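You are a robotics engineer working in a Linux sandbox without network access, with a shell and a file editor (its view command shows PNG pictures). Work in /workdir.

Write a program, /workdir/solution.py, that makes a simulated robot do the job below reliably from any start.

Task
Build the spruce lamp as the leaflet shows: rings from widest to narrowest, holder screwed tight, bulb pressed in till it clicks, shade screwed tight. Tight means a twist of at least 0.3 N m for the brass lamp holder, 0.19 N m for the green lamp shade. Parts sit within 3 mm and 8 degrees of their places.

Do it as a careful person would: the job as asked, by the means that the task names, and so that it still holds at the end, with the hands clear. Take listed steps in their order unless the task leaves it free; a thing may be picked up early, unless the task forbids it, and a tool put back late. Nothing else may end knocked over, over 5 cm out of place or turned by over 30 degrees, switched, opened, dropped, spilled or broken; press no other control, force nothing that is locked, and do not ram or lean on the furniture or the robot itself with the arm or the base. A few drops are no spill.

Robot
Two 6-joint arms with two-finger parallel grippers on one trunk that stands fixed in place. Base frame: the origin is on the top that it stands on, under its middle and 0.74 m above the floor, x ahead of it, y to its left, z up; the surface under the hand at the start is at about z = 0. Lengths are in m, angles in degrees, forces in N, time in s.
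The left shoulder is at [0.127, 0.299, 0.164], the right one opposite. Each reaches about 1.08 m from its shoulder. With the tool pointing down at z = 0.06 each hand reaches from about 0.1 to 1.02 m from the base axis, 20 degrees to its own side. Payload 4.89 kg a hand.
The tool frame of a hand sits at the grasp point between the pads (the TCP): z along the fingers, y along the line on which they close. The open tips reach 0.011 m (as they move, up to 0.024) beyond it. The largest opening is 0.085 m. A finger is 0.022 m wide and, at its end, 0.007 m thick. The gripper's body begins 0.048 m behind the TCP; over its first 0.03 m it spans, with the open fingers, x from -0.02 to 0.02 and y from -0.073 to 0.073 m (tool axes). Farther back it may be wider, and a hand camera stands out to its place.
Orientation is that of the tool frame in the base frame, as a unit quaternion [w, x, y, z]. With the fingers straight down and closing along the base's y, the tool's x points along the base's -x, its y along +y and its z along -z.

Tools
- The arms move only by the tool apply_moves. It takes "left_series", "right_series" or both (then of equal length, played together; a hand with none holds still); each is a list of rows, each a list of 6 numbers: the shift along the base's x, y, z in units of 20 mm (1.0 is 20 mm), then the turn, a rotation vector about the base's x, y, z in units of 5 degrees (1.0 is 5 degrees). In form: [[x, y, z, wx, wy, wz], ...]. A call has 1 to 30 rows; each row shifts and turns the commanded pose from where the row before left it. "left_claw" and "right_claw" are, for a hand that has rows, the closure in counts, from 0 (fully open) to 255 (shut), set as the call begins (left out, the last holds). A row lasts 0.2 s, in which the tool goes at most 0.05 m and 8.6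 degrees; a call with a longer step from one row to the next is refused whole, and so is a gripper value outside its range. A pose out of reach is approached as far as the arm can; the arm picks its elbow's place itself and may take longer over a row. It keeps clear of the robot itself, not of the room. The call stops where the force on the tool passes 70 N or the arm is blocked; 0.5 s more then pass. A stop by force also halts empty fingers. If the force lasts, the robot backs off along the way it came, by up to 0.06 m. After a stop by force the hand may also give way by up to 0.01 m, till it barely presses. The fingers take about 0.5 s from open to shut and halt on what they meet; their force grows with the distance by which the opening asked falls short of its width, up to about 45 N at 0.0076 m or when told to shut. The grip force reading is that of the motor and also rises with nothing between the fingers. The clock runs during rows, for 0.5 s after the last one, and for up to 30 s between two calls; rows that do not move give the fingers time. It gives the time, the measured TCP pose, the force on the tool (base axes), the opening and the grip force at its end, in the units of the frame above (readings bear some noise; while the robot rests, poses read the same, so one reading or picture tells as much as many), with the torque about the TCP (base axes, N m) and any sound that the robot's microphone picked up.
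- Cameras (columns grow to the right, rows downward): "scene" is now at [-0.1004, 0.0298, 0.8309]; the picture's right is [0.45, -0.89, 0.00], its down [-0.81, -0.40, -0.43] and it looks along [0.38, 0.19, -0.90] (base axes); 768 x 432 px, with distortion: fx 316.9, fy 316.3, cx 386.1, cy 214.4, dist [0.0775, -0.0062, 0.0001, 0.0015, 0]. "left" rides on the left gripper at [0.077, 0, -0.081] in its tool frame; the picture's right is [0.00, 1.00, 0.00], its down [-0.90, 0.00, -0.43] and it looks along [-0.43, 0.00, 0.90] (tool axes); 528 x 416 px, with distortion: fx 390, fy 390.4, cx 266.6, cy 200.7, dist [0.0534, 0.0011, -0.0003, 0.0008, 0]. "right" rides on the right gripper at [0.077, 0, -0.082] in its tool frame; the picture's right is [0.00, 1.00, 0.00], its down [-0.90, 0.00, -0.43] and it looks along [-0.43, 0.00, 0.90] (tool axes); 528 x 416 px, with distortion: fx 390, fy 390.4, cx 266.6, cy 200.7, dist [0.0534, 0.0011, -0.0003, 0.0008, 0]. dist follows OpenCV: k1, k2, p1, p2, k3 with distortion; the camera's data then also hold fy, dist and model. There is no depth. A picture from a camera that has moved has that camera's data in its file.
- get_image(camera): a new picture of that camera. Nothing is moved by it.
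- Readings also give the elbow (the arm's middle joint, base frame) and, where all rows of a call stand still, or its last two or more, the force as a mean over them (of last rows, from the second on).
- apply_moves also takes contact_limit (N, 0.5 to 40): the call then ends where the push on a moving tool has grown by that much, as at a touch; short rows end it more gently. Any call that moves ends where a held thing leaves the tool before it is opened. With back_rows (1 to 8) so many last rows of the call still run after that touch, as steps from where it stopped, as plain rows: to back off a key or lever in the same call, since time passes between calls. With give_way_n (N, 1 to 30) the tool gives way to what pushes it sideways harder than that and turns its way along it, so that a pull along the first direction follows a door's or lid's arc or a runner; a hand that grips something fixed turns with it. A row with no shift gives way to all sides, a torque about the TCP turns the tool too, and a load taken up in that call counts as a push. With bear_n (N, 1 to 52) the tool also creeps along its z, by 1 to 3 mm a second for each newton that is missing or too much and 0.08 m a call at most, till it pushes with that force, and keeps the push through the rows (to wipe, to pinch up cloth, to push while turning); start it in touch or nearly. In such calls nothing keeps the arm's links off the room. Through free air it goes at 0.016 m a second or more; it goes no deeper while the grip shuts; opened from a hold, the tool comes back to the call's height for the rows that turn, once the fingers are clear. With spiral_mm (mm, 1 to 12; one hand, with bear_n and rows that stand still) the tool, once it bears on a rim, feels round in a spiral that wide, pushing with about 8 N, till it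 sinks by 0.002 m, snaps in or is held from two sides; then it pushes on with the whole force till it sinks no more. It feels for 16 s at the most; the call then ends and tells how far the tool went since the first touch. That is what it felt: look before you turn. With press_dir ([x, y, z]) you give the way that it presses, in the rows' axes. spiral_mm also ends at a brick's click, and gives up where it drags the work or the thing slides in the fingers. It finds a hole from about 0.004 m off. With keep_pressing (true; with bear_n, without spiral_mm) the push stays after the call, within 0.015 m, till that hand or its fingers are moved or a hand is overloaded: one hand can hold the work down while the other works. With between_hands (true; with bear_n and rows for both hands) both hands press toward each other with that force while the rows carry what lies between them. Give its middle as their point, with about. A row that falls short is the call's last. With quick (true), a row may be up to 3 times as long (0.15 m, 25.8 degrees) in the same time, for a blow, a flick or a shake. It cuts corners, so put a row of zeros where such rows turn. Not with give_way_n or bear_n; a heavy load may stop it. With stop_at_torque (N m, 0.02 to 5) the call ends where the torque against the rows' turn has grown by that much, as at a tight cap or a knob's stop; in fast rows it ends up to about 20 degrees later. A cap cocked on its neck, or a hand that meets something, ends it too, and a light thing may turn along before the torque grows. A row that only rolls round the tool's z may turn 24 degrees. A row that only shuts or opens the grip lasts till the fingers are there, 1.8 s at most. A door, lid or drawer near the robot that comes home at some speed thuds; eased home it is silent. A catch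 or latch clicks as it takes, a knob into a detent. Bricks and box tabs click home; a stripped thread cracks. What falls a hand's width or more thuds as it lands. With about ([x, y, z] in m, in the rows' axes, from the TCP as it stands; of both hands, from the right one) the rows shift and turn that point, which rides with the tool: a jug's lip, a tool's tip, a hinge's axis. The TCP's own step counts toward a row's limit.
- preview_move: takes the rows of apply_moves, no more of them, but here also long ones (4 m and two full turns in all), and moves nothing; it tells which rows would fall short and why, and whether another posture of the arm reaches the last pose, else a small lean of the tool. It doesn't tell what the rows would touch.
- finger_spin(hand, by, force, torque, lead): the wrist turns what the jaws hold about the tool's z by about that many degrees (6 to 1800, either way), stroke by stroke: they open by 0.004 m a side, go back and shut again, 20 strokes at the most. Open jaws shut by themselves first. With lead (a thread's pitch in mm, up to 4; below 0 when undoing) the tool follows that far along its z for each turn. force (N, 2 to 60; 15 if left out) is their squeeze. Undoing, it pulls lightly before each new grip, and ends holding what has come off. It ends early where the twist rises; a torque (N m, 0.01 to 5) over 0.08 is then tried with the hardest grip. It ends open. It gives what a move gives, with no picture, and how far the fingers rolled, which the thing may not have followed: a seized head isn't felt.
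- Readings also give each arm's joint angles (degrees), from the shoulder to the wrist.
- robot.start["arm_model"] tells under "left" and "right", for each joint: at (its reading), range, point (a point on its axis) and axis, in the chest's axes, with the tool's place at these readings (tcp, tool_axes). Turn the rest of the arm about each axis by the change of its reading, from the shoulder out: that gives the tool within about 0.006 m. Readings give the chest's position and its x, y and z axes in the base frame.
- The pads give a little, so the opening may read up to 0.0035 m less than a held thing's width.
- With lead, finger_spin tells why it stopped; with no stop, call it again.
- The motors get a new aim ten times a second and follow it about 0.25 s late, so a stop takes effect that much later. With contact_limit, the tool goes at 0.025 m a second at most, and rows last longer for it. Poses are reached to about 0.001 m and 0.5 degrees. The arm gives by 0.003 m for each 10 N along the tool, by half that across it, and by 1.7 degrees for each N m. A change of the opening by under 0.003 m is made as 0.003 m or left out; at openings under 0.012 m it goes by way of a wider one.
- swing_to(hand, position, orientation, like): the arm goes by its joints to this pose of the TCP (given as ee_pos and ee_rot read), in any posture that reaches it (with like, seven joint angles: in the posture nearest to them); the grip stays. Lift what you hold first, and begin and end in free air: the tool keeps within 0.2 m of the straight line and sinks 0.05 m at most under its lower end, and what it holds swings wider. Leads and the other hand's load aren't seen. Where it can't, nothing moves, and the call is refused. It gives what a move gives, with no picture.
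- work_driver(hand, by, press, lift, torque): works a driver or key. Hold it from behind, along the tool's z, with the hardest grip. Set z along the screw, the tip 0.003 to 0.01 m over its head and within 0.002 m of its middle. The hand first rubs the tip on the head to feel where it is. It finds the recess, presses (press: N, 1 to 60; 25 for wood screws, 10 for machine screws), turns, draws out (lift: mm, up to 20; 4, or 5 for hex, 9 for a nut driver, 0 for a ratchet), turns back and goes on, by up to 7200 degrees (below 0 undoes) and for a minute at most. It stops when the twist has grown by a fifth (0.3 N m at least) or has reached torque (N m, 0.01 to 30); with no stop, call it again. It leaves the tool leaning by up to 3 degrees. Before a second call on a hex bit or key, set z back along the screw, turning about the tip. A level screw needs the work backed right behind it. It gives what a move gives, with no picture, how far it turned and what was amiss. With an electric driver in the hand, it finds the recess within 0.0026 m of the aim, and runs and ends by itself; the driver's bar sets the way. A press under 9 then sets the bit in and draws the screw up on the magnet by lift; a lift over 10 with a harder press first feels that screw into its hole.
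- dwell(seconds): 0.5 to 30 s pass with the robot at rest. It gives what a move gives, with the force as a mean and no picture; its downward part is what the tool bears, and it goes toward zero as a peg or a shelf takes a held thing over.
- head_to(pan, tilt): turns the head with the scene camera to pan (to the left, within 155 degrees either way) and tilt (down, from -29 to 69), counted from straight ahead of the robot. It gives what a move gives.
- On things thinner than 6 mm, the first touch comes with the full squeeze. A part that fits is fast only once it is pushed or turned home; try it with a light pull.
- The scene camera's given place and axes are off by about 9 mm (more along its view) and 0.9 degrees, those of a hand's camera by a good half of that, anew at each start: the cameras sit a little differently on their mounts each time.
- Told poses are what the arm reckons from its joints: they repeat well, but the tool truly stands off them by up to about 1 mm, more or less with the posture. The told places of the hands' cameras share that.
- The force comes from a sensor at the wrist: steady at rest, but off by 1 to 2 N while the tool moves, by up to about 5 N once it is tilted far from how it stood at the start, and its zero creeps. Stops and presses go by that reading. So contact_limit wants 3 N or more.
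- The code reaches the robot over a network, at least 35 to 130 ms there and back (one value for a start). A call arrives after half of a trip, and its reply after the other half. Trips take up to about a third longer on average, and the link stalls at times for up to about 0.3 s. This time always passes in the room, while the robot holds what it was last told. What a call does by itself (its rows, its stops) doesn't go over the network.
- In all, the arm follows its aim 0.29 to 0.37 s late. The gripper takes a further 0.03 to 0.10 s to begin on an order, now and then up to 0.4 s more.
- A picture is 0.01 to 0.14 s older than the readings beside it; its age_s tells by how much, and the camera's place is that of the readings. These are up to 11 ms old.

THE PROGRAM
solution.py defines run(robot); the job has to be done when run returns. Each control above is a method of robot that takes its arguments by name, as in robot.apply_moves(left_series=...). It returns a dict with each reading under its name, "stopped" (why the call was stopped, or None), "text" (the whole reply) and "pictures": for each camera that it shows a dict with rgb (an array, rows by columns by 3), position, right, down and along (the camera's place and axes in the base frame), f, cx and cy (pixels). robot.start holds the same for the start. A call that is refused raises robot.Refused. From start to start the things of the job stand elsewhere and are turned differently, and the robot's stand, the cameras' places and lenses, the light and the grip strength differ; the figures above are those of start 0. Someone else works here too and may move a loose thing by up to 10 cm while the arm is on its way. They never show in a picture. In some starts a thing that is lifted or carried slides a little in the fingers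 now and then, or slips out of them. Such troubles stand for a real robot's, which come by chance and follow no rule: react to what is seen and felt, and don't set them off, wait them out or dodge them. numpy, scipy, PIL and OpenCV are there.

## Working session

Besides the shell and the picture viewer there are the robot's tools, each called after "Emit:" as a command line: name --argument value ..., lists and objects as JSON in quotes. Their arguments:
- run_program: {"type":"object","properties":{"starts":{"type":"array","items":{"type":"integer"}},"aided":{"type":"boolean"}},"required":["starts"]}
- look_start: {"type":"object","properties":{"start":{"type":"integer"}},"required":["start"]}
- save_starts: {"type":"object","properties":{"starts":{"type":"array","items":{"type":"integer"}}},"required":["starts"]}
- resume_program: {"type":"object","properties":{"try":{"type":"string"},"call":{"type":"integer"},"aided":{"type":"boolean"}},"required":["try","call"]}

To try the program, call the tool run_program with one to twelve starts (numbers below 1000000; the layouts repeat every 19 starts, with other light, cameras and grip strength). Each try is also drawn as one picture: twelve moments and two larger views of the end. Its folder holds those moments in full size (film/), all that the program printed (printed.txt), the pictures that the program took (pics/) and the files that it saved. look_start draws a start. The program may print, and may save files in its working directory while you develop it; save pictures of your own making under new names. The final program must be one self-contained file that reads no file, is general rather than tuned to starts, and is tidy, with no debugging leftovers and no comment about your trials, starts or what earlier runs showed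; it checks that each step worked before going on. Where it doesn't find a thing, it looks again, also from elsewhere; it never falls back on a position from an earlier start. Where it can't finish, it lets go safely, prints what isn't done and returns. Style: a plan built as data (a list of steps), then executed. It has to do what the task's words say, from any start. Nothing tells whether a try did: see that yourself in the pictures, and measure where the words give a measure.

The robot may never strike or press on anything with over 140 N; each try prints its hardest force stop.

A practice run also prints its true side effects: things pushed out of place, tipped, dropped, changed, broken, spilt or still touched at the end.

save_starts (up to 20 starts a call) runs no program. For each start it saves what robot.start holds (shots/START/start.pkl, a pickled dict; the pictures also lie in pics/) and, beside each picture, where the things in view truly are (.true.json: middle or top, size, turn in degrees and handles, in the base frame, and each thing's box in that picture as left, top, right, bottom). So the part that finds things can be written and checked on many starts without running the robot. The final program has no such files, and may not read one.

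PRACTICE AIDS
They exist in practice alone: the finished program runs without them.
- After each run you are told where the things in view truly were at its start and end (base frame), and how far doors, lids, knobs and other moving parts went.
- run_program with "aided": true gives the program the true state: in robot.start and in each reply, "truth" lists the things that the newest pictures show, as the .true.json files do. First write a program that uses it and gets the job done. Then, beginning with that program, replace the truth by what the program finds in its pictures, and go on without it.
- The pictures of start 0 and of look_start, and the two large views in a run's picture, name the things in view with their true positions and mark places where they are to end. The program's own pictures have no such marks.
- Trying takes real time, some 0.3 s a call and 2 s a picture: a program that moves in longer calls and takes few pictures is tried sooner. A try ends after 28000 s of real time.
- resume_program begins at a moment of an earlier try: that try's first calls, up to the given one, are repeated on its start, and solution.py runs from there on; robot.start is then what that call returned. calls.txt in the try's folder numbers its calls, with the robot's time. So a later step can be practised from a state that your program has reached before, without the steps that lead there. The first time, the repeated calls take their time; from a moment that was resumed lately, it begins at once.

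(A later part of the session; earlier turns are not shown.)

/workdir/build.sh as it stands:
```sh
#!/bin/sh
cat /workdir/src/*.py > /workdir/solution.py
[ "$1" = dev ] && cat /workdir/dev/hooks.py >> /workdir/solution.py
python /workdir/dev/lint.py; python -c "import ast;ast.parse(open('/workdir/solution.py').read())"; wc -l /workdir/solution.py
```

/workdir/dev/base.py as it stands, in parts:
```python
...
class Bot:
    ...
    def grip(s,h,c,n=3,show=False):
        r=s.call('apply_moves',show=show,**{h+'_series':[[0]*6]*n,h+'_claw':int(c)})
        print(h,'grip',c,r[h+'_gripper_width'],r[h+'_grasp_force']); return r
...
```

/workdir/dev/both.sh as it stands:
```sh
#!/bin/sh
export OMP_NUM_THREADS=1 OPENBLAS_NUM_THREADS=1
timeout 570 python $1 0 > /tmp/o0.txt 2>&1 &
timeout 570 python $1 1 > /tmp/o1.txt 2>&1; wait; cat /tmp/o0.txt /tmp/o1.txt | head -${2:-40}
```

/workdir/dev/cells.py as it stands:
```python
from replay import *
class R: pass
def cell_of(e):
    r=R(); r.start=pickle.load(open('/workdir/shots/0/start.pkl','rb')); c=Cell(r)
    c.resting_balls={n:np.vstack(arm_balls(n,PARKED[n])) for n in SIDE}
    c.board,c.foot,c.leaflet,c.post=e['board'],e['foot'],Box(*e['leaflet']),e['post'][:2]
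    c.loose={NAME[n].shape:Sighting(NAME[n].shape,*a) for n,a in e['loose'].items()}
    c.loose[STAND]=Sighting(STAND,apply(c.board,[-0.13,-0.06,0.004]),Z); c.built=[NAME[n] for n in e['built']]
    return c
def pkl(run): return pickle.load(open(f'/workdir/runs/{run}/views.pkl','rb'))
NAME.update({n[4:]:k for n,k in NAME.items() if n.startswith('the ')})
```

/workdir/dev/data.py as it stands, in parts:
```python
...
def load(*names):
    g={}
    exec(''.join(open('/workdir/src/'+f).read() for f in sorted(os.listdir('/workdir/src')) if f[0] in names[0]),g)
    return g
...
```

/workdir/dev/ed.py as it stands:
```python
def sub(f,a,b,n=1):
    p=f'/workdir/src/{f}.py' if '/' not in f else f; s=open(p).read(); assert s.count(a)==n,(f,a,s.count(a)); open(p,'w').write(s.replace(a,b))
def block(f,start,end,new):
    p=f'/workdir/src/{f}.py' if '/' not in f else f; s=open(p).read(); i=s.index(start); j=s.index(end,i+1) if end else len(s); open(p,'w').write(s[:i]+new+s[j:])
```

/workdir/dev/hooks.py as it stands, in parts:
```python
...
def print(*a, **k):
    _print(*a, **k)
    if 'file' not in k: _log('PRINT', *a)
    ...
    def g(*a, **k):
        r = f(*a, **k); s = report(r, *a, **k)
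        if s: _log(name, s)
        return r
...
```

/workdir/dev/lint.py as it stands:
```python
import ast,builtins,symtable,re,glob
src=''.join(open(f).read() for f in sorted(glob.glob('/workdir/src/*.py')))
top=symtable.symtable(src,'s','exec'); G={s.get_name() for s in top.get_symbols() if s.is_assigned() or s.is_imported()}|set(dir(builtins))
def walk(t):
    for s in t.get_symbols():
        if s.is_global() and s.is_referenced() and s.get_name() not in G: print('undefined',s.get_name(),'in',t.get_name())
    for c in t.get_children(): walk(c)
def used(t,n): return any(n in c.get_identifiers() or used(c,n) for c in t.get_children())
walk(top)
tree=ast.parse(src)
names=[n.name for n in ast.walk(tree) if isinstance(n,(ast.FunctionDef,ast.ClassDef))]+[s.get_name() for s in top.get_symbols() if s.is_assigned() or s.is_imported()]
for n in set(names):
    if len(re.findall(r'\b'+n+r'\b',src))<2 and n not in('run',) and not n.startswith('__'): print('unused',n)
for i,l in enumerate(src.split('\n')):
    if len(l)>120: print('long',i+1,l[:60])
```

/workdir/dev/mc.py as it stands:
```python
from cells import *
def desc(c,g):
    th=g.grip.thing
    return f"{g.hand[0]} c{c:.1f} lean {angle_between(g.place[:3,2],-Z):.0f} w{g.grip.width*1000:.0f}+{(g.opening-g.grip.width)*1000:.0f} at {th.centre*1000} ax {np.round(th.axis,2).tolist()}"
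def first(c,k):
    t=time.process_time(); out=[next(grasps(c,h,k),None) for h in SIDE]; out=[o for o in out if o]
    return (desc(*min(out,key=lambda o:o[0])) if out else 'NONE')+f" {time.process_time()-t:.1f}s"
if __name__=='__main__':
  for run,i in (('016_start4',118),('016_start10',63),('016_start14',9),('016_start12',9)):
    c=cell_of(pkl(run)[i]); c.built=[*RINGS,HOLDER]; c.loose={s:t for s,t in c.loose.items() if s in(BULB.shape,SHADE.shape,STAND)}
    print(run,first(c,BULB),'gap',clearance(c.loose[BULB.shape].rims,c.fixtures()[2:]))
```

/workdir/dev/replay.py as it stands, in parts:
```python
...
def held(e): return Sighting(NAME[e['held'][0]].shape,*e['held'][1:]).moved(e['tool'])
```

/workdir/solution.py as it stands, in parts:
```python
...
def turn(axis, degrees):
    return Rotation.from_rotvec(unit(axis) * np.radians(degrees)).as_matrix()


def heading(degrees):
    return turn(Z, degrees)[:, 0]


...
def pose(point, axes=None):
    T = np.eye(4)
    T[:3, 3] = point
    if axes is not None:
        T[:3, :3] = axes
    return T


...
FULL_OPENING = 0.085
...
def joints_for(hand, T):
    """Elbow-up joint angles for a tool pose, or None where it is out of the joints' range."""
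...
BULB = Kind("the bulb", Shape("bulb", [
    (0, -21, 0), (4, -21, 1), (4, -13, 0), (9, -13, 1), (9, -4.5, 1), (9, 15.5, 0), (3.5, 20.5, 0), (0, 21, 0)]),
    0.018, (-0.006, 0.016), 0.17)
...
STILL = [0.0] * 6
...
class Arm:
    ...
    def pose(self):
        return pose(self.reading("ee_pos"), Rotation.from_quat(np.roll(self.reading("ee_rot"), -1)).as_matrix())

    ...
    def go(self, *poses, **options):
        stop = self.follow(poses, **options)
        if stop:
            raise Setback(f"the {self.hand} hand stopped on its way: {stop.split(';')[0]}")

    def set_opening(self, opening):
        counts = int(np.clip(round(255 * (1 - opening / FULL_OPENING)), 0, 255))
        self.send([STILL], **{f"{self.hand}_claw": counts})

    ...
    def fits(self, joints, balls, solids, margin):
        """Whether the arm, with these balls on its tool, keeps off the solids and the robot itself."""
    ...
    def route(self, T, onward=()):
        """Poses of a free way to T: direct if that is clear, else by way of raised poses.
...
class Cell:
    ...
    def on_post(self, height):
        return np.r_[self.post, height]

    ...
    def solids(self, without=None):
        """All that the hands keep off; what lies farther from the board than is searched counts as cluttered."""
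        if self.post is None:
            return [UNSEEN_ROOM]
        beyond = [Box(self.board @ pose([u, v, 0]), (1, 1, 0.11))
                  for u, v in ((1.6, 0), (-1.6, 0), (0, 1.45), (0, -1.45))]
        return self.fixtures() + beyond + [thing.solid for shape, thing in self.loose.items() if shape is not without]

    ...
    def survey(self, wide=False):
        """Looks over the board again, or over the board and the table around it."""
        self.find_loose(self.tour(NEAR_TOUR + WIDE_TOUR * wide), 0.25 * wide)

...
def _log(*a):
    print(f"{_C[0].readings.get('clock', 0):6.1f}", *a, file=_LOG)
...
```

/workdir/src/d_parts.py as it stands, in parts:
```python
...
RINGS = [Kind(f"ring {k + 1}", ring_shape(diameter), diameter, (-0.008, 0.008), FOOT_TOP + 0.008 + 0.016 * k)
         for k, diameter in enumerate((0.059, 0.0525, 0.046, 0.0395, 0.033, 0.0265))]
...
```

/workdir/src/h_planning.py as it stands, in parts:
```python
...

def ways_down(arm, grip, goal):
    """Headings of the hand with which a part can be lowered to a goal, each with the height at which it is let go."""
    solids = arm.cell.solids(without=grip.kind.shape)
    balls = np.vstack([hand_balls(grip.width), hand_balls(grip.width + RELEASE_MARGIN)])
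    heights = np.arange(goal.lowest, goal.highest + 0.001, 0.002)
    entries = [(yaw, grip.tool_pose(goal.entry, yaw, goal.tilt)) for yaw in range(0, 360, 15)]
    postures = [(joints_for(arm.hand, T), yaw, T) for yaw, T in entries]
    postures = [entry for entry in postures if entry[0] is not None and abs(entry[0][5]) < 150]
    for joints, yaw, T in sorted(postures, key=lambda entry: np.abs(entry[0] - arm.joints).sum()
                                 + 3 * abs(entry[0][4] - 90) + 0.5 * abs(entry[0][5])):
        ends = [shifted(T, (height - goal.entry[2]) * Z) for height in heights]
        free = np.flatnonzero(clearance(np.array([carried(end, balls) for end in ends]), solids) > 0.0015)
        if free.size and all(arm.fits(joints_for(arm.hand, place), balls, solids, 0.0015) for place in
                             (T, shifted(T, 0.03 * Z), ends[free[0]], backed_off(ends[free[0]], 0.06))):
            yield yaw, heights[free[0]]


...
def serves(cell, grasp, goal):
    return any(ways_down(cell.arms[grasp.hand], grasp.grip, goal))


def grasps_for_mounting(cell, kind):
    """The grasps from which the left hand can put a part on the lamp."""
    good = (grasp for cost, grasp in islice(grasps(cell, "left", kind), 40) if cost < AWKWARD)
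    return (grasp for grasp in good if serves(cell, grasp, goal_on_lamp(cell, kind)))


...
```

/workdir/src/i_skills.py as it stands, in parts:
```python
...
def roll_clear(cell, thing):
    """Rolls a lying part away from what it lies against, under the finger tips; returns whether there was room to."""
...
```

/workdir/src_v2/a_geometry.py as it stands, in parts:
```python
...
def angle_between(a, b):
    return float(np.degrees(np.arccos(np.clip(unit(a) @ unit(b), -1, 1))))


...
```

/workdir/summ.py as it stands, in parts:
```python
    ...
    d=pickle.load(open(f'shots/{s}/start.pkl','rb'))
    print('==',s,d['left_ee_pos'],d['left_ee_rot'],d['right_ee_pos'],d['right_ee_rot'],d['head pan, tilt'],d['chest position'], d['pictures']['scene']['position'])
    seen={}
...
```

```bash
cd /workdir; python - <<'E'
import sys; sys.path.insert(0,'dev')
from ed import *
sub('h_planning','def ways_down(arm, grip, goal):','def ways_down(arm, grip, goal, margin=0.001):')
sub('h_planning','for end in ends]), solids) > 0.0015)','for end in ends]), solids) > margin)')
sub('h_planning','balls, solids, 0.0015) for place in','balls, solids, margin) for place in')
sub('h_planning','grasp.grip, goal))','grasp.grip, goal, 0.0025))')
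E
cd dev; cat > t.py <<'E'
from mc import *
for n in (1,4,5,8,9,10,12,13,14,15,16,18)[int(sys.argv[1])::2]:
    E=pkl(f'016_start{n}'); s=f"{n}: "; done=set()
    for i,e in enumerate(E[:-2]):
        if e['by']=='pick' and not e['held'] and E[i+2]['by']=='look_past_part':
            k=NAME[E[i+1]['held'][0]]
            if k in done or k in RINGS[:4]: continue
            done.add(k); c=cell_of(e); g=next(grasps_for_mounting(c,k),None)
            s+=f"{k.name[-4:]} "+(f"{angle_between(g.place[:3,2],-Z):.0f}/{angle_between(e['tool'][:3,2],-Z):.0f} {g.grip.thing.centre[::2]*1000}/{E[i+1]['held'][1][::2]*1000} " if g else 'NONE ')
    print(s)
E
./both.sh t.py | cut -c1-300
```

```text
1: ng 5 0/0 [-0.  18.4]/[ 0.2 18.5] ng 6 0/0 [-0. 19.]/[-0.2 19.1] lder 0/0 [-0.  11.6]/[ 0.8 11.5] bulb 8/9 [-4.9 20.3]/[-5.2 19.5] hade 0/0 [-0.  21.9]/[-0.1 22.5] 
5: ng 5 10/10 [-3.  18.4]/[-2.6 18.4] ng 6 0/0 [ 0. 19.]/[ 0.3 19.3] lder 0/0 [ 0.  11.6]/[ 0.6 11.3] hade 0/0 [-0.  17.9]/[-0.1 18.3] 
9: ng 5 0/0 [ 0.  18.4]/[-0.4 18.9] ng 6 3/3 [ 0. 19.]/[-0.9 20. ] lder 0/0 [-0.  11.6]/[ 0.  11.9] hade 0/0 [-0.  17.9]/[ 0.2 18.4] 
12: ng 5 0/0 [ 0.  18.4]/[-0.4 19. ] ng 6 17/17 [-0. 19.]/[-0.6 19.6] lder 0/0 [ 0.  11.6]/[ 0. 12.] bulb 0/0 [-2.  21.4]/[-2.  22.1] hade 0/0 [-0.  17.9]/[ 0.1 18.6] 
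14: ng 5 0/0 [ 0.  18.4]/[ 0.  19.1] ng 6 0/0 [ 0. 19.]/[ 0.1 19.6] lder 0/0 [-0.  11.6]/[ 0.3 11.8] bulb 2/1 [-2.  21.4]/[-2.7 21.8] hade 0/0 [ 0.  17.9]/[-0.1 18.2] 
16: ng 5 19/19 [ 0.  18.4]/[-0.9 17.7] ng 6 1/1 [ 0. 19.]/[ 0.3 18.7] lder 19/19 [0.  9.6]/[ 0.5 10.5] hade 0/0 [-0.  17.9]/[ 0.1 19. ] 
4: ng 5 5/5 [-0.  16.4]/[ 0.5 16.1] ng 6 12/12 [ 0. 17.]/[ 0.3 17.6] lder 0/0 [ 0.  11.6]/[-0.1 11.2] 
8: ng 5 0/0 [-0.  18.4]/[ 0.1 19.1] ng 6 3/3 [-0. 21.]/[-0.7 21.4] lder 0/0 [ 0.  11.6]/[-0.  11.7] bulb 9/10 [-4.9 20.3]/[-4.8 20.4] hade 0/0 [-0.  21.9]/[-0.2 22.2] 
10: ng 5 0/0 [ 0.  18.4]/[ 0.4 18.4] ng 6 3/3 [ 0. 19.]/[ 0.4 19. ] lder 0/0 [ 0.  11.6]/[-0.1 12.3] 
13: ng 5 0/0 [-0.  18.4]/[ 0.1 18.5] ng 6 0/0 [-0. 19.]/[-0.4 19.3] lder 0/0 [ 0.  11.6]/[ 0.  11.6] hade 0/0 [ 0.  21.9]/[-0.2 22.3] 
15: ng 5 10/10 [-3.  18.4]/[-2.4 18.7] ng 6 17/17 [-0. 19.]/[-0.3 18.6] lder 0/0 [-0.  11.6]/[ 0.2 11.5] 
18: ng 5 0/0 [ 0.  18.4]/[-0.1 18.3] ng 6 0/0 [ 0. 19.]/[ 0.3 19.2] lder 0/0 [ 0.  11.6]/[ 0.2 12. ] hade 12/12 [ 7.7 15.1]/[ 8.4 14.4] 
```

```bash
cd /workdir; cat > dev/mkchaos.py <<'E'
import sys,pickle
modes=eval(sys.argv[1])
F={tuple(pickle.load(open(f'/workdir/shots/{n}/start.pkl','rb'))['left_ee_pos']):(n,m) for n,m in modes.items()}
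print(f'''
_F = {F}
_lower, _fetch = lower_onto_lamp, fetch
_done = set()
def _mode(): 
    p = _C[0].robot.start['left_ee_pos']
    return next((m for k, m in _F.items() if np.abs(np.subtract(k, p)).max() < 3e-4), (0, {{}}))
def lower_onto_lamp(arm):
    n, m = _mode(); k = arm.held.kind; key = k.name.split()[-1]
    if key in m and key not in _done:
        _done.add(key); height, tilt, share = m[key]; c = arm.cell; rng = np.random.default_rng(n)
        p = arm.aim[:3, 3] * (1 - share) + c.on_post(0) * share; p[2] = height
        for _ in range(40):
            T = pose(p, turn(heading(rng.uniform(0, 360)), tilt) @ arm.aim[:3, :3])
            poses = arm.fits(joints_for('left', T), arm.balls, c.solids(), 0.01) and arm.route(T)
            if poses:
                arm.go(*poses); break
            p[2] += 0.002
        _log('CHAOS drop', key, arm.pose[:3, 3] * 1000, angle_between(arm.pose[:3, 2], -Z))
        r = c.robot.apply_moves(left_series=[STILL] * 3, left_claw=int(255 * (1 - (k.width + 0.012) / FULL_OPENING))); _log(r.get('heard'))
        arm.set_opening(0)
    return _lower(arm)
def fetch(cell, kind):
    if 'roll' in _mode()[1] and 'roll' not in _done:
        _done.add('roll'); b = cell.loose[BULB.shape]; roll_clear(cell, b); cell.survey(); _log('ROLLED', b.axis * 100, (cell.loose[BULB.shape].centre - b.centre) * 1000)
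    return _fetch(cell, kind)
''')
E
./build.sh dev; python dev/mkchaos.py "{12:{'roll':1,'2':(.12,80,0),'shade':(.14,0,.3)}, 3:{'roll':1,'5':(.12,85,.2),'holder':(.13,80,.3)}, 0:{'1':(.17,0,.8),'6':(.2,0,.5),'bulb':(.2,0,.4)}, 6:{'3':(.19,30,.9),'holder':(.2,0,.7),'shade':(.12,85,.3)}, 7:{'4':(.12,110,.3),'shade':(.25,0,.6)}, 11:{'1':(.14,110,.3),'holder':(.14,110,.4),'bulb':(.2,80,.8)}}" >> solution.py; python -c "import ast;ast.parse(open('solution.py').read())"; grep -n "^_F" solution.py | cut -c1-700
```

```text
1733 /workdir/solution.py
1735:_F = {(0.4225, 0.479, 0.3166): (12, {'roll': 1, '2': (0.12, 80, 0), 'shade': (0.14, 0, 0.3)}), (0.4496, 0.4659, 0.257): (3, {'roll': 1, '5': (0.12, 85, 0.2), 'holder': (0.13, 80, 0.3)}), (0.4761, 0.4983, 0.3461): (0, {'1': (0.17, 0, 0.8), '6': (0.2, 0, 0.5), 'bulb': (0.2, 0, 0.4)}), (0.4305, 0.6291, 0.3297): (6, {'3': (0.19, 30, 0.9), 'holder': (0.2, 0, 0.7), 'shade': (0.12, 85, 0.3)}), (0.4218, 0.5834, 0.2634): (7, {'4': (0.12, 110, 0.3), 'shade': (0.25, 0, 0.6)}), (0.5273, 0.6062, 0.2612): (11, {'1': (0.14, 110, 0.3), 'holder': (0.14, 110, 0.4), 'bulb': (0.2, 80, 0.8)})}
```

Emit:
run_program --starts '[4,10,14,2,17,12,3,0,6,7,11]' --aided true

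```text
start 4: the program ran to its end; ended at 473 s after 338 calls; force stops 0; side effects: none; picture: runs/019_start4/film.png
truly, at the start (base frame, m): porcelain scale ring middle [0.564, 0.332, 0.02], turned 90.0 degrees; porcelain scale ring middle [0.155, 0.125, 0.02], turned -121.0 degrees; porcelain scale ring middle [0.423, 0.381, 0.02], turned -46.0 degrees; porcelain scale ring middle [0.253, 0.315, 0.02], turned 145.0 degrees; porcelain scale ring middle [0.062, 0.117, 0.02], turned -39.0 degrees; porcelain scale ring middle [0.481, 0.353, 0.02], turned -5.0 degrees; brass lamp holder middle [0.419, 0.16, 0.026], turned -52.0 degrees; yellow push-in bulb middle [0.362, 0.012, 0.009], turned 115.0 degrees; green lamp shade middle [0.182, -0.043, 0.042], turned 115.0 degrees; lamp leaflet middle [0.518, 0.019, 0.133], turned -133.0 degrees; lamp foot middle [0.292, 0.226, 0.078], turned -133.0 degrees; lamp work board middle [0.314, 0.206, 0.01], turned -133.0 degrees; water jug middle [0.781, 0.89, 0.173], turned -113.0 degrees
truly, at the end (base frame, m): porcelain scale ring middle [0.292, 0.226, 0.042], turned 76.0 degrees; porcelain scale ring middle [0.292, 0.227, 0.058], turned -91.0 degrees; porcelain scale ring middle [0.292, 0.227, 0.074], turned -85.0 degrees; porcelain scale ring middle [0.292, 0.227, 0.09], turned 136.0 degrees; porcelain scale ring middle [0.292, 0.227, 0.106], turned 1.0 degrees; brass lamp holder middle [0.292, 0.226, 0.144], turned -67.0 degrees; yellow push-in bulb middle [0.292, 0.226, 0.17], turned -106.0 degrees; green lamp shade middle [0.292, 0.226, 0.174], turned 167.0 degrees
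The lamp is built.

start 10: the program ran to its end; ended at 540 s after 346 calls; force stops 0; side effects: none; picture: runs/019_start10/film.png
truly, at the start (base frame, m): porcelain scale ring middle [0.329, 0.44, 0.016], turned 21.0 degrees; porcelain scale ring middle [0.198, 0.21, 0.02], turned 146.0 degrees; porcelain scale ring middle [0.594, 0.373, 0.02], turned 29.0 degrees; porcelain scale ring middle [0.612, 0.463, 0.015], turned -76.0 degrees; porcelain scale ring middle [0.55, 0.497, 0.02], turned 169.0 degrees; brass lamp holder middle [0.397, 0.145, 0.026], turned -10.0 degrees; yellow push-in bulb middle [0.387, 0.248, 0.021], turned 90.0 degrees; green lamp shade middle [0.268, 0.048, 0.042], turned -119.0 degrees; lamp foot middle [0.34, 0.299, 0.078], turned -139.0 degrees; lamp leaflet middle [0.536, 0.066, 0.133], turned -140.0 degrees; lamp work board middle [0.36, 0.277, 0.01], turned -139.0 degrees
truly, at the end (base frame, m): porcelain scale ring middle [0.34, 0.299, 0.042], turned 41.0 degrees; porcelain scale ring middle [0.341, 0.299, 0.058], turned 160.0 degrees; porcelain scale ring middle [0.34, 0.299, 0.074], turned 14.0 degrees; porcelain scale ring middle [0.34, 0.299, 0.09], turned -106.0 degrees; porcelain scale ring middle [0.34, 0.299, 0.106], turned 124.0 degrees; brass lamp holder middle [0.34, 0.299, 0.144], turned 1.0 degrees; yellow push-in bulb middle [0.34, 0.299, 0.17], turned -30.0 degrees; green lamp shade middle [0.34, 0.299, 0.174], turned -72.0 degrees
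The lamp is built.

start 14: the program ran to its end; ended at 561 s after 380 calls; force stops 0; side effects: none; picture: runs/019_start14/film.png
truly, at the start (base frame, m): porcelain scale ring middle [0.364, 0.44, 0.02], turned -105.0 degrees; porcelain scale ring middle [0.152, 0.235, 0.02], turned -34.0 degrees; porcelain scale ring middle [0.586, 0.483, 0.02], turned -132.0 degrees; porcelain scale ring middle [0.587, 0.324, 0.02], turned -136.0 degrees; porcelain scale ring middle [0.449, 0.397, 0.02], turned -86.0 degrees; porcelain scale ring middle [0.629, 0.408, 0.02], turned 55.0 degrees; brass lamp holder middle [0.534, 0.272, 0.026], turned 83.0 degrees; yellow push-in bulb middle [0.466, 0.176, 0.009], turned 149.0 degrees; green lamp shade middle [0.349, 0.152, 0.042], turned 11.0 degrees; lamp foot middle [0.348, 0.306, 0.078], turned -139.0 degrees; lamp leaflet middle [0.501, 0.004, 0.133], turned -140.0 degrees; lamp work board middle [0.368, 0.283, 0.01], turned -139.0 degrees
truly, at the end (base frame, m): porcelain scale ring middle [0.348, 0.305, 0.042], turned -139.0 degrees; porcelain scale ring middle [0.348, 0.306, 0.058], turned -14.0 degrees; porcelain scale ring middle [0.348, 0.305, 0.074], turned -150.0 degrees; porcelain scale ring middle [0.348, 0.305, 0.09], turned -138.0 degrees; porcelain scale ring middle [0.348, 0.306, 0.106], turned -93.0 degrees; brass lamp holder middle [0.348, 0.305, 0.144], turned 65.0 degrees; yellow push-in bulb middle [0.348, 0.305, 0.17], turned -48.0 degrees; green lamp shade middle [0.348, 0.305, 0.174], turned 39.0 degrees
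put ring 3 on the post: the fingers closed to 0.0000 m, which is not the width of ring 3
The lamp is built.

start 2: the program ran to its end; ended at 587 s after 425 calls; force stops 0; side effects: none; picture: runs/019_start2/film.png
truly, at the start (base frame, m): porcelain scale ring middle [0.341, 0.405, 0.02], turned -16.0 degrees; porcelain scale ring middle [0.049, 0.127, 0.02], turned -33.0 degrees; porcelain scale ring middle [0.543, 0.302, 0.015], turned -33.0 degrees; porcelain scale ring middle [0.437, 0.317, 0.02], turned 53.0 degrees; porcelain scale ring middle [0.072, 0.209, 0.02], turned -133.0 degrees; porcelain scale ring middle [0.444, 0.465, 0.02], turned 85.0 degrees; brass lamp holder middle [0.386, 0.152, 0.02], turned 179.0 degrees; yellow push-in bulb middle [0.122, 0.059, 0.021], turned 163.0 degrees; green lamp shade middle [0.287, 0.153, 0.042], turned -143.0 degrees; lamp leaflet middle [0.467, 0.034, 0.133], turned -137.0 degrees; lamp foot middle [0.248, 0.267, 0.078], turned -137.0 degrees; lamp work board middle [0.269, 0.246, 0.01], turned -137.0 degrees
truly, at the end (base frame, m): porcelain scale ring middle [0.248, 0.268, 0.042], turned -25.0 degrees; porcelain scale ring middle [0.249, 0.268, 0.058], turned 33.0 degrees; porcelain scale ring middle [0.249, 0.268, 0.074], turned -31.0 degrees; porcelain scale ring middle [0.249, 0.268, 0.09], turned 37.0 degrees; porcelain scale ring middle [0.249, 0.268, 0.106], turned -65.0 degrees; brass lamp holder middle [0.249, 0.267, 0.144], turned -177.0 degrees; yellow push-in bulb middle [0.129, 0.369, 0.009], turned -49.0 degrees; green lamp shade middle [0.287, 0.153, 0.042], turned -143.0 degrees
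put ring 1 on the post: the fingers closed to 0.0000 m, which is not the width of ring 1
put the bulb in the holder: the bulb is not seen in its place
put the bulb in the holder: no hand can get at the bulb
put the bulb in the holder: no hand can get at the bulb
put the bulb in the holder: no hand can get at the bulb
put the bulb in the holder: no hand can get at the bulb
put the bulb in the holder: no hand can get at the bulb
Not done: put the bulb in the holder; press the bulb in till it clicks; put the shade on the holder; screw the shade tight; take the hands away

start 17: the program ran to its end; ended at 436 s after 300 calls; force stops 0; side effects: none; picture: runs/019_start17/film.png
truly, at the start (base frame, m): porcelain scale ring middle [0.584, 0.231, 0.016], turned 151.0 degrees; porcelain scale ring middle [0.117, 0.133, 0.02], turned 44.0 degrees; porcelain scale ring middle [0.361, 0.393, 0.02], turned -69.0 degrees; porcelain scale ring middle [0.562, 0.322, 0.02], turned -43.0 degrees; porcelain scale ring middle [0.161, 0.254, 0.016], turned -104.0 degrees; porcelain scale ring middle [0.538, 0.47, 0.02], turned 95.0 degrees; brass lamp holder middle [0.29, -0.01, 0.02], turned 8.0 degrees; yellow push-in bulb middle [0.357, 0.09, 0.021], turned 175.0 degrees; green lamp shade middle [0.249, 0.1, 0.042], turned -164.0 degrees; lamp leaflet middle [0.548, 0.002, 0.133], turned -140.0 degrees
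truly, at the end (base frame, m): porcelain scale ring middle [0.331, 0.251, 0.042], turned 154.0 degrees; porcelain scale ring middle [0.331, 0.251, 0.058], turned 91.0 degrees; porcelain scale ring middle [0.331, 0.251, 0.074], turned -98.0 degrees; porcelain scale ring middle [0.332, 0.251, 0.09], turned -54.0 degrees; porcelain scale ring middle [0.332, 0.251, 0.106], turned -63.0 degrees; brass lamp holder middle [0.331, 0.251, 0.144], turned 26.0 degrees; yellow push-in bulb middle [0.331, 0.251, 0.17], turned -14.0 degrees; green lamp shade middle [0.331, 0.251, 0.174], turned -121.0 degrees
The lamp is built.

start 12: the program ran to its end; ended at 583 s after 414 calls; force stops 0; side effects: none; picture: runs/019_start12/film.png
truly, at the start (base frame, m): porcelain scale ring middle [0.525, 0.446, 0.02], turned 108.0 degrees; porcelain scale ring middle [0.022, 0.107, 0.018], turned -142.0 degrees; porcelain scale ring middle [0.541, 0.284, 0.02], turned 126.0 degrees; porcelain scale ring middle [0.162, 0.27, 0.02], turned -106.0 degrees; porcelain scale ring middle [0.378, 0.331, 0.02], turned 169.0 degrees; porcelain scale ring middle [0.346, 0.465, 0.014], turned 86.0 degrees; brass lamp holder middle [0.462, 0.258, 0.026], turned 100.0 degrees; yellow push-in bulb middle [0.426, 0.125, 0.009], turned -125.0 degrees; green lamp shade middle [0.271, 0.071, 0.042], turned -13.0 degrees; lamp foot middle [0.297, 0.263, 0.078], turned -136.0 degrees; lamp leaflet middle [0.518, 0.032, 0.133], turned -136.0 degrees; lamp work board middle [0.318, 0.242, 0.01], turned -136.0 degrees
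truly, at the end (base frame, m): porcelain scale ring middle [0.296, 0.264, 0.042], turned 77.0 degrees; porcelain scale ring middle [0.297, 0.263, 0.058], turned 40.0 degrees; porcelain scale ring middle [0.297, 0.264, 0.074], turned 124.0 degrees; porcelain scale ring middle [0.297, 0.264, 0.09], turned -92.0 degrees; porcelain scale ring middle [0.296, 0.264, 0.106], turned 164.0 degrees; brass lamp holder middle [0.297, 0.264, 0.144], turned 87.0 degrees; yellow push-in bulb middle [0.297, 0.264, 0.17], turned 112.0 degrees; green lamp shade middle [0.297, 0.264, 0.174], turned 177.0 degrees
put ring 2 on the post: ring 2 slipped out of the fingers
put the shade on the holder: the shade slipped out of the fingers
The lamp is built.

start 3: the program ran to its end; ended at 245 s after 177 calls; force stops 5, the hardest at 910 N; side effects: none; picture: runs/019_start3/film.png
truly, at the start (base frame, m): porcelain scale ring middle [0.439, 0.3, 0.02], turned -160.0 degrees; porcelain scale ring middle [0.349, 0.407, 0.02], turned 25.0 degrees; porcelain scale ring middle [0.54, 0.309, 0.02], turned -37.0 degrees; porcelain scale ring middle [0.516, 0.426, 0.02], turned 25.0 degrees; brass lamp holder middle [0.444, 0.172, 0.021], turned -172.0 degrees; yellow push-in bulb middle [0.381, 0.237, 0.021], turned -162.0 degrees; green lamp shade middle [0.34, 0.121, 0.042], turned -125.0 degrees; lamp leaflet middle [0.452, -0.019, 0.133], turned -136.0 degrees; lamp work board middle [0.304, 0.238, 0.01], turned -135.0 degrees; lamp foot middle [0.283, 0.259, 0.078], turned -135.0 degrees
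truly, at the end (base frame, m): porcelain scale ring middle [0.283, 0.259, 0.042], turned 179.0 degrees; porcelain scale ring middle [0.283, 0.259, 0.058], turned 60.0 degrees; porcelain scale ring middle [0.283, 0.259, 0.074], turned -7.0 degrees; porcelain scale ring middle [0.283, 0.259, 0.09], turned -52.0 degrees; porcelain scale ring middle [0.154, 0.39, 0.017], turned 167.0 degrees; porcelain scale ring middle [0.516, 0.426, 0.02], turned 25.0 degrees; brass lamp holder middle [0.444, 0.172, 0.021], turned -173.0 degrees; yellow push-in bulb middle [0.377, 0.236, 0.021], turned -161.0 degrees; green lamp shade middle [0.34, 0.121, 0.042], turned -125.0 degrees; lamp foot middle [0.283, 0.259, 0.078], turned -135.0 degrees; lamp work board middle [0.304, 0.238, 0.01], turned -135.0 degrees; red t-shirt middle [-0.174, -0.161, 0.032], its own corners (two of the hem, then the upper outer ends) [[-0.233, -0.108, 0.001], [-0.176, -0.154, 0.001], [-0.21, -0.266, 0.001], [-0.158, -0.068, 0.001]], the middle of its top edge [-0.131, -0.237, 0.005], 21% lying open
put ring 5 on the post: ring 5 slipped out of the fingers
put ring 5 on the post: the hand camera cannot get over the board
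put ring 5 on the post: the hand camera cannot get over the board
put ring 5 on the post: the hand camera cannot get over the board
put ring 5 on the post: the left hand stopped on its way: stopped in row 4 (left hand): the force on the tool passed its limit at 262 N (the readings are from after the stop)
put ring 5 on the post: the hand camera cannot get over the board
Not done: put ring 5 on the post; put ring 6 on the post; put the holder on the post; screw the holder tight; put the bulb in the holder; press the bulb in till it clicks; put the shade on the holder; screw the shade tight; take the hands away
while clearing the hands: the left hand has no free way to [-0.3  0.7  0.5]

start 0: the program ran to its end; ended at 683 s after 513 calls; force stops 0; side effects: none; picture: runs/019_start0/film.png
truly, at the start (base frame, m): porcelain scale ring middle [0.453, 0.3, 0.02], turned 127.0 degrees; porcelain scale ring middle [0.095, 0.091, 0.02], turned -176.0 degrees; porcelain scale ring middle [0.118, 0.233, 0.02], turned -115.0 degrees; porcelain scale ring middle [0.43, 0.409, 0.02], turned 55.0 degrees; brass lamp holder middle [0.317, 0.115, 0.026], turned -179.0 degrees; yellow push-in bulb middle [0.276, 0.054, 0.021], turned -166.0 degrees; green lamp shade middle [0.237, 0.002, 0.042], turned 38.0 degrees; lamp leaflet middle [0.503, 0.063, 0.133], turned -133.0 degrees; lamp work board middle [0.298, 0.241, 0.01], turned -134.0 degrees; lamp foot middle [0.277, 0.262, 0.078], turned -134.0 degrees
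truly, at the end (base frame, m): porcelain scale ring middle [0.276, 0.261, 0.042], turned 77.0 degrees; porcelain scale ring middle [0.276, 0.262, 0.058], turned -102.0 degrees; porcelain scale ring middle [0.276, 0.261, 0.074], turned 165.0 degrees; porcelain scale ring middle [0.276, 0.262, 0.09], turned -121.0 degrees; porcelain scale ring middle [0.276, 0.261, 0.106], turned -85.0 degrees; brass lamp holder middle [0.276, 0.262, 0.144], turned -163.0 degrees; yellow push-in bulb middle [0.276, 0.262, 0.17], turned 8.0 degrees; green lamp shade middle [0.276, 0.262, 0.174], turned 88.0 degrees
put ring 1 on the post: the fingers closed to 0.0000 m, which is not the width of ring 1
put ring 1 on the post: ring 1 slipped out of the fingers
put ring 2 on the post: ring 2 slipped out of the fingers
put ring 6 on the post: ring 6 slipped out of the fingers
put the holder on the post: the holder slipped out of the fingers
put the bulb in the holder: the bulb slipped out of the fingers
The lamp is built.

start 6: the program ran to its end; ended at 1510 s after 1178 calls; force stops 0; side effects: none; picture: runs/019_start6/film.png
truly, at the start (base frame, m): porcelain scale ring middle [0.491, 0.28, 0.02], turned 73.0 degrees; porcelain scale ring middle [0.028, 0.102, 0.02], turned -161.0 degrees; porcelain scale ring middle [0.441, 0.479, 0.02], turned -129.0 degrees; porcelain scale ring middle [0.545, 0.346, 0.02], turned 30.0 degrees; porcelain scale ring middle [0.398, 0.32, 0.02], turned 32.0 degrees; porcelain scale ring middle [0.392, 0.408, 0.02], turned 84.0 degrees; brass lamp holder middle [0.373, 0.136, 0.023], turned -66.0 degrees; yellow push-in bulb middle [0.205, 0.093, 0.021], turned 74.0 degrees; green lamp shade middle [0.31, 0.092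, 0.042], turned -123.0 degrees; lamp leaflet middle [0.475, 0.023, 0.133], turned -132.0 degrees; lamp work board middle [0.29, 0.25, 0.01], turned -133.0 degrees; lamp foot middle [0.268, 0.271, 0.078], turned -133.0 degrees
truly, at the end (base frame, m): porcelain scale ring middle [0.267, 0.27, 0.042], turned 73.0 degrees; porcelain scale ring middle [0.267, 0.27, 0.058], turned -96.0 degrees; porcelain scale ring middle [0.267, 0.27, 0.074], turned -162.0 degrees; porcelain scale ring middle [0.267, 0.271, 0.09], turned 16.0 degrees; porcelain scale ring middle [0.267, 0.271, 0.106], turned 20.0 degrees; brass lamp holder middle [0.267, 0.271, 0.144], turned 1.0 degrees; yellow push-in bulb middle [0.267, 0.271, 0.17], turned -16.0 degrees; green lamp shade middle [-0.038, -0.202, 0.028], turned 32.0 degrees
put ring 3 on the post: ring 3 slipped out of the fingers
put ring 6 on the post: ring 6 is not found
put the holder on the post: the holder slipped out of the fingers
put the holder on the post: the holder does not come to lie well
put the shade on the holder: the shade slipped out of the fingers
put the shade on the holder: the shade is not found
put the shade on the holder: the shade is not found
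put the shade on the holder: the shade is not found
put the shade on the holder: the shade is not found
put the shade on the holder: the shade is not found
Not done: put the shade on the holder; screw the shade tight; take the hands away

start 7: the program ran to its end; ended at 772 s after 503 calls; force stops 0; side effects: none; picture: runs/019_start7/film.png
truly, at the start (base frame, m): porcelain scale ring middle [0.586, 0.386, 0.016], turned -13.0 degrees; porcelain scale ring middle [0.014, 0.159, 0.018], turned -95.0 degrees; porcelain scale ring middle [0.486, 0.48, 0.019], turned 60.0 degrees; porcelain scale ring middle [0.51, 0.279, 0.02], turned -159.0 degrees; porcelain scale ring middle [0.206, 0.131, 0.02], turned 89.0 degrees; porcelain scale ring middle [0.436, 0.376, 0.02], turned -30.0 degrees; brass lamp holder middle [0.373, 0.215, 0.026], turned -9.0 degrees; yellow push-in bulb middle [0.267, 0.037, 0.021], turned 104.0 degrees; green lamp shade middle [0.342, 0.04, 0.034], turned -32.0 degrees; lamp leaflet middle [0.494, 0.013, 0.133], turned -138.0 degrees; lamp work board middle [0.298, 0.236, 0.01], turned -137.0 degrees; lamp foot middle [0.277, 0.258, 0.078], turned -137.0 degrees
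truly, at the end (base frame, m): porcelain scale ring middle [0.276, 0.257, 0.042], turned -53.0 degrees; porcelain scale ring middle [0.276, 0.257, 0.058], turned -14.0 degrees; porcelain scale ring middle [0.276, 0.257, 0.074], turned 14.0 degrees; porcelain scale ring middle [0.276, 0.257, 0.09], turned 88.0 degrees; porcelain scale ring middle [0.276, 0.257, 0.106], turned 117.0 degrees; brass lamp holder middle [0.276, 0.257, 0.144], turned -13.0 degrees; yellow push-in bulb middle [0.276, 0.257, 0.17], turned 6.0 degrees; green lamp shade middle [0.276, 0.257, 0.174], turned -172.0 degrees
put ring 1 on the post: ring 1 slipped out of the fingers
put ring 2 on the post: ring 2 slipped out of the fingers
put ring 3 on the post: ring 3 slipped out of the fingers
put ring 4 on the post: ring 4 slipped out of the fingers
put the shade on the holder: the shade slipped out of the fingers
The lamp is built.

start 11: the program ran to its end; ended at 772 s after 550 calls; force stops 0; side effects: none; picture: runs/019_start11/film.png
truly, at the start (base frame, m): porcelain scale ring middle [0.516, 0.339, 0.018], turned 121.0 degrees; porcelain scale ring middle [0.051, 0.176, 0.02], turned 20.0 degrees; porcelain scale ring middle [0.375, 0.407, 0.02], turned 38.0 degrees; porcelain scale ring middle [0.251, 0.227, 0.02], turned -99.0 degrees; porcelain scale ring middle [0.143, 0.283, 0.02], turned -100.0 degrees; brass lamp holder middle [0.328, 0.078, 0.014], turned 38.0 degrees; yellow push-in bulb middle [0.415, 0.239, 0.021], turned 132.0 degrees; green lamp shade middle [0.349, 0.18, 0.042], turned 7.0 degrees; lamp leaflet middle [0.536, 0.112, 0.133], turned -128.0 degrees; lamp foot middle [0.291, 0.324, 0.078], turned -129.0 degrees; lamp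 work board middle [0.314, 0.305, 0.01], turned -129.0 degrees
truly, at the end (base frame, m): porcelain scale ring middle [0.291, 0.324, 0.042], turned -73.0 degrees; porcelain scale ring middle [0.291, 0.323, 0.058], turned 88.0 degrees; porcelain scale ring middle [0.291, 0.324, 0.074], turned 25.0 degrees; porcelain scale ring middle [0.291, 0.324, 0.09], turned -70.0 degrees; porcelain scale ring middle [0.291, 0.324, 0.106], turned -51.0 degrees; brass lamp holder middle [0.291, 0.324, 0.144], turned 50.0 degrees; yellow push-in bulb middle [0.291, 0.324, 0.17], turned -55.0 degrees; green lamp shade middle [0.291, 0.324, 0.174], turned 37.0 degrees
put ring 1 on the post: ring 1 slipped out of the fingers
put ring 1 on the post: the left hand stopped on its way: stopped in row 17 (left hand): the force on the tool changed by as much as was asked
put the holder on the post: the holder slipped out of the fingers
put the bulb in the holder: the bulb slipped out of the fingers
The lamp is built.
```

```bash
cd /workdir; head -8 runs/019_start3/log.txt | cut -c1-230; grep -A22 "CHAOS" runs/019_start3/log.txt | cut -c1-260; tail -42 runs/019_start3/calls.txt | cut -c1-150
```

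```text
  31.7 sight_lamp #7 0.73 post [-0.6  0.1]
  31.7 find_loose #7 fault [ -3.2   0.8 -10.7] 1 0.77 e0.1 | 2 0.82 e0.5 t18/17 | 3 0.78 e0.9 | 4 0.70 e0.8 | 5 0.76 e0.9 | 6 0.75 e0.7 t3/0 | holder 0.69 e1.3 t20/23 | bulb 0.81 e1.0 t91/90 | shade 0.73 e0.2
  51.9 send roll_clear ['bear_n']   p [364.6 231.5  53.4] roll 27 F [-0.1 -0.1  2.6] Tz 0.0 w 0.0
  54.6 roll_clear True
  80.2 find_loose #15 fault [ -3.2   0.8 -10.7] 1 0.76 e0.2 | 2 0.82 e0.6 t18/17 | 3 0.74 e0.9 | 4 0.75 e0.7 | 5 0.76 e0.8 | 6 0.75 e0.6 | holder 0.70 e1.4 t25/23 | bulb 0.78 e1.1 t90/90 | shade 0.72 e0.1
  80.2 ROLLED [ 29.9 -95.4  -1.2] [-4.5 -1.5 -0.3]
  88.3 approach left ring 1 lean 0 in hand [-0.   0.  14.3] [0. 0.] spare 16
  94.2 send set_opening ['left_claw']   p [439.5 299.9  34. ] roll -1 F [-0.8  0.2  0.6] Tz -0.01 w 0.0575
 219.0 CHAOS drop 5 [187.1 268.1 123.4] 78.63394772670497
 219.0 None
 221.6 PRINT put ring 5 on the post: ring 5 slipped out of the fingers
 224.1 send set_opening ['left_claw'] stopped in row 1 (left hand): the force on the tool passed i  p [167.4 217.2  61.9] roll 69 F [130.1   9.   70.1] Tz -0.18 w 0.0088
 224.1 PRINT put ring 5 on the post: the hand camera cannot get over the board
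 229.7 send set_opening ['left_claw'] stopped in row 1 (left hand): the force on the tool passed i  p [ -4.5 223.3  44.1] roll 67 F [  55.  -125.7  -33.5] Tz 0.58 w 0.0332
 229.7 PRINT put ring 5 on the post: the hand camera cannot get over the board
 230.9 send follow ['contact_limit'] stopped in row 1 (left hand): the force on the tool changed   p [-11.4 218.6  39.7] roll 61 F [ -4.9 -21.6   5.2] Tz 0.56 w 0.0356
 233.4 send set_opening ['left_claw'] stopped in row 1 (left hand): the force on the tool passed i  p [-19.5 205.2  44.9] roll 48 F [ 11.1 -16.2 -14.4] Tz -0.2 w 0.0644
 233.4 PRINT put ring 5 on the post: the hand camera cannot get over the board
 234.4 send follow ['contact_limit'] stopped in row 1 (left hand): the force on the tool changed   p [-18.2 202.3  44. ] roll 47 F [ -1.2 -12.7 -10. ] Tz -0.02 w 0.0644
 238.6 send follow [] stopped in row 4 (left hand): the force on the tool passed i  p [  3.3 129.2  53.2] roll 44 F [11.4 -1.7 -9.8] Tz -0.1 w 0.0827
 238.6 PRINT put ring 5 on the post: the left hand stopped on its way: stopped in row 4 (left hand): the force on the tool passed its limit at 262 N (the readings are from after the stop)
 239.3 send follow ['contact_limit'] stopped in row 1 (left hand): the force on the tool passed i  p [  5.1 133.3  50.5] roll 43 F [  0.2 -10.    0.8] Tz 0.39 w 0.0832
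 241.6 PREVIEW left_series 27 left hand would fall short: row 1 (row 1: the arm would meet the robot's body; short by 0.028 m and 2.0 degrees; another posture of the arm reaches th
 241.6 PREVIEW left_series 30 left hand would fall short: row 1 (row 1: the arm would meet the robot's body; short by 0.028 m and 2.0 degrees; another posture of the arm reaches th
 241.6 PREVIEW left_series 24 left hand would fall short: row 1 (row 1: the arm would meet the robot's body; short by 0.028 m and 2.0 degrees; another posture of the arm reaches th
 241.6 PREVIEW left_series 27 left hand would fall short: row 1 (row 1: the arm would meet the robot's body; short by 0.028 m and 2.0 degrees; another posture of the arm reaches th
 241.6 PREVIEW left_series 27 left hand would fall short: row 1 (row 1: the arm would meet the robot's body; short by 0.03 m and 2.0 degrees; another posture of the arm reaches the
 241.6 PREVIEW left_series 30 left hand would fall short: row 1 (row 1: the arm would meet the robot's body; short by 0.028 m and 2.0 degrees; another posture of the arm reaches th
 241.6 PREVIEW left_series 30 left hand would fall short: row 1, 2, 3, 4, 5, 6 (row 1: the arm would meet the robot's body; short by 0.028 m and 2.0 degrees; another posture of the
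 241.6 PRINT put ring 5 on the post: the hand camera cannot get over the board
 241.6 PRINT Not done: put ring 5 on the post; put ring 6 on the post; put the holder on the post; screw the holder tight; put the bulb in the holder; press the bulb in till it clicks; put the shade on the holder; screw the shade tight; take the hands away
136 190.9 s get_image
137 191.1 s preview_move
138 192.3 s apply_moves
139 192.4 s get_image
140 194.4 s apply_moves
141 199.2 s apply_moves
142 200.3 s apply_moves
143 202.2 s apply_moves
144 202.3 s preview_move
145 203.6 s apply_moves
146 203.6 s get_image
147 204.9 s apply_moves
148 205.0 s preview_move
149 207.1 s apply_moves
150 207.2 s get_image
151 211.3 s apply_moves
152 213.0 s apply_moves
153 214.9 s apply_moves
154 214.9 s get_image
155 215.2 s preview_move
156 219.0 s apply_moves
157 220.5 s apply_moves
158 221.6 s apply_moves
159 224.1 s apply_moves
160 227.9 s apply_moves
161 229.7 s apply_moves
162 230.9 s apply_moves
163 233.4 s apply_moves
164 234.4 s apply_moves
165 236.1 s apply_moves
166 236.3 s preview_move
167 238.6 s apply_moves
168 239.3 s apply_moves
169 241.6 s apply_moves
170 242.3 s preview_move
171 242.5 s preview_move
172 242.8 s preview_move
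173 242.9 s preview_move
174 243.5 s preview_move
175 243.7 s preview_move
176 243.8 s preview_move
177 245.3 s apply_moves
```

```bash
cd /workdir; grep -A22 "approach.*bulb" runs/019_start2/log.txt | cut -c1-260 | head -30
```

```text
 378.3 approach left the bulb lean 15 in hand [-4.9  0.  20.5] [56.4 -0. ] spare 16
 383.8 send set_opening ['left_claw']   p [123.5  53.5  44.5] roll 126 F [-0.6  0.2  0.3] Tz -0.01 w 0.0167
 385.5 measure_grip #55 the bulb in hand [-5.5  0.  24.5] [57.2  0.1] tilt 91.8 score 0.69 err [ 0.5 -0.4  0.1] true tilt 91
 392.7 sight_lamp #56 0.48 post [0.8 0.2]
 392.7 measure_grip #56 the bulb in hand [-13.6  -0.   24. ] [57.2  0.7] tilt 0.9 score 0.35 err [ 0.5  0.7 -9.2] true tilt 1
 395.3 measure_grip #57 the bulb in hand [-10.8   0.4  22. ] [52.6 -0.4] tilt 27.5 score 0.44 err [ 2.4  0.6 -6.2] true tilt 2
 401.2 lower_onto_lamp z 0.1723 F [-0.3 -1.1  3.8]
 420.1 send set_opening ['left_claw']  thud p [265.3 268.1 189.5] roll 0 F [-0.3 -0.2 -0.4] Tz -0.11 w 0.0319
 424.6 sight_on_lamp #58 the bulb NONE
 424.6 PRINT put the bulb in the holder: the bulb is not seen in its place
 450.3 find_loose #66 fault [-0.7  2.1  1.7] bulb 0.60 e1.9 t87/90 | shade 0.63 e0.7
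 450.3 approach none
 450.3 approach none
 456.0 roll_clear False
 456.0 PRINT put the bulb in the holder: no hand can get at the bulb
 480.4 find_loose #74 fault [-0.7  2.1  1.7] bulb 0.65 e10.9 t42/90 | shade 0.64 e0.7
 480.4 approach none
 480.4 approach none
 480.4 PRINT put the bulb in the holder: no hand can get at the bulb
 511.9 find_loose #82 fault [-0.7  2.1  1.7] bulb 0.58 e2.4 t86/90 | shade 0.65 e0.7
 511.9 approach none
 511.9 approach none
 517.6 roll_clear False
```

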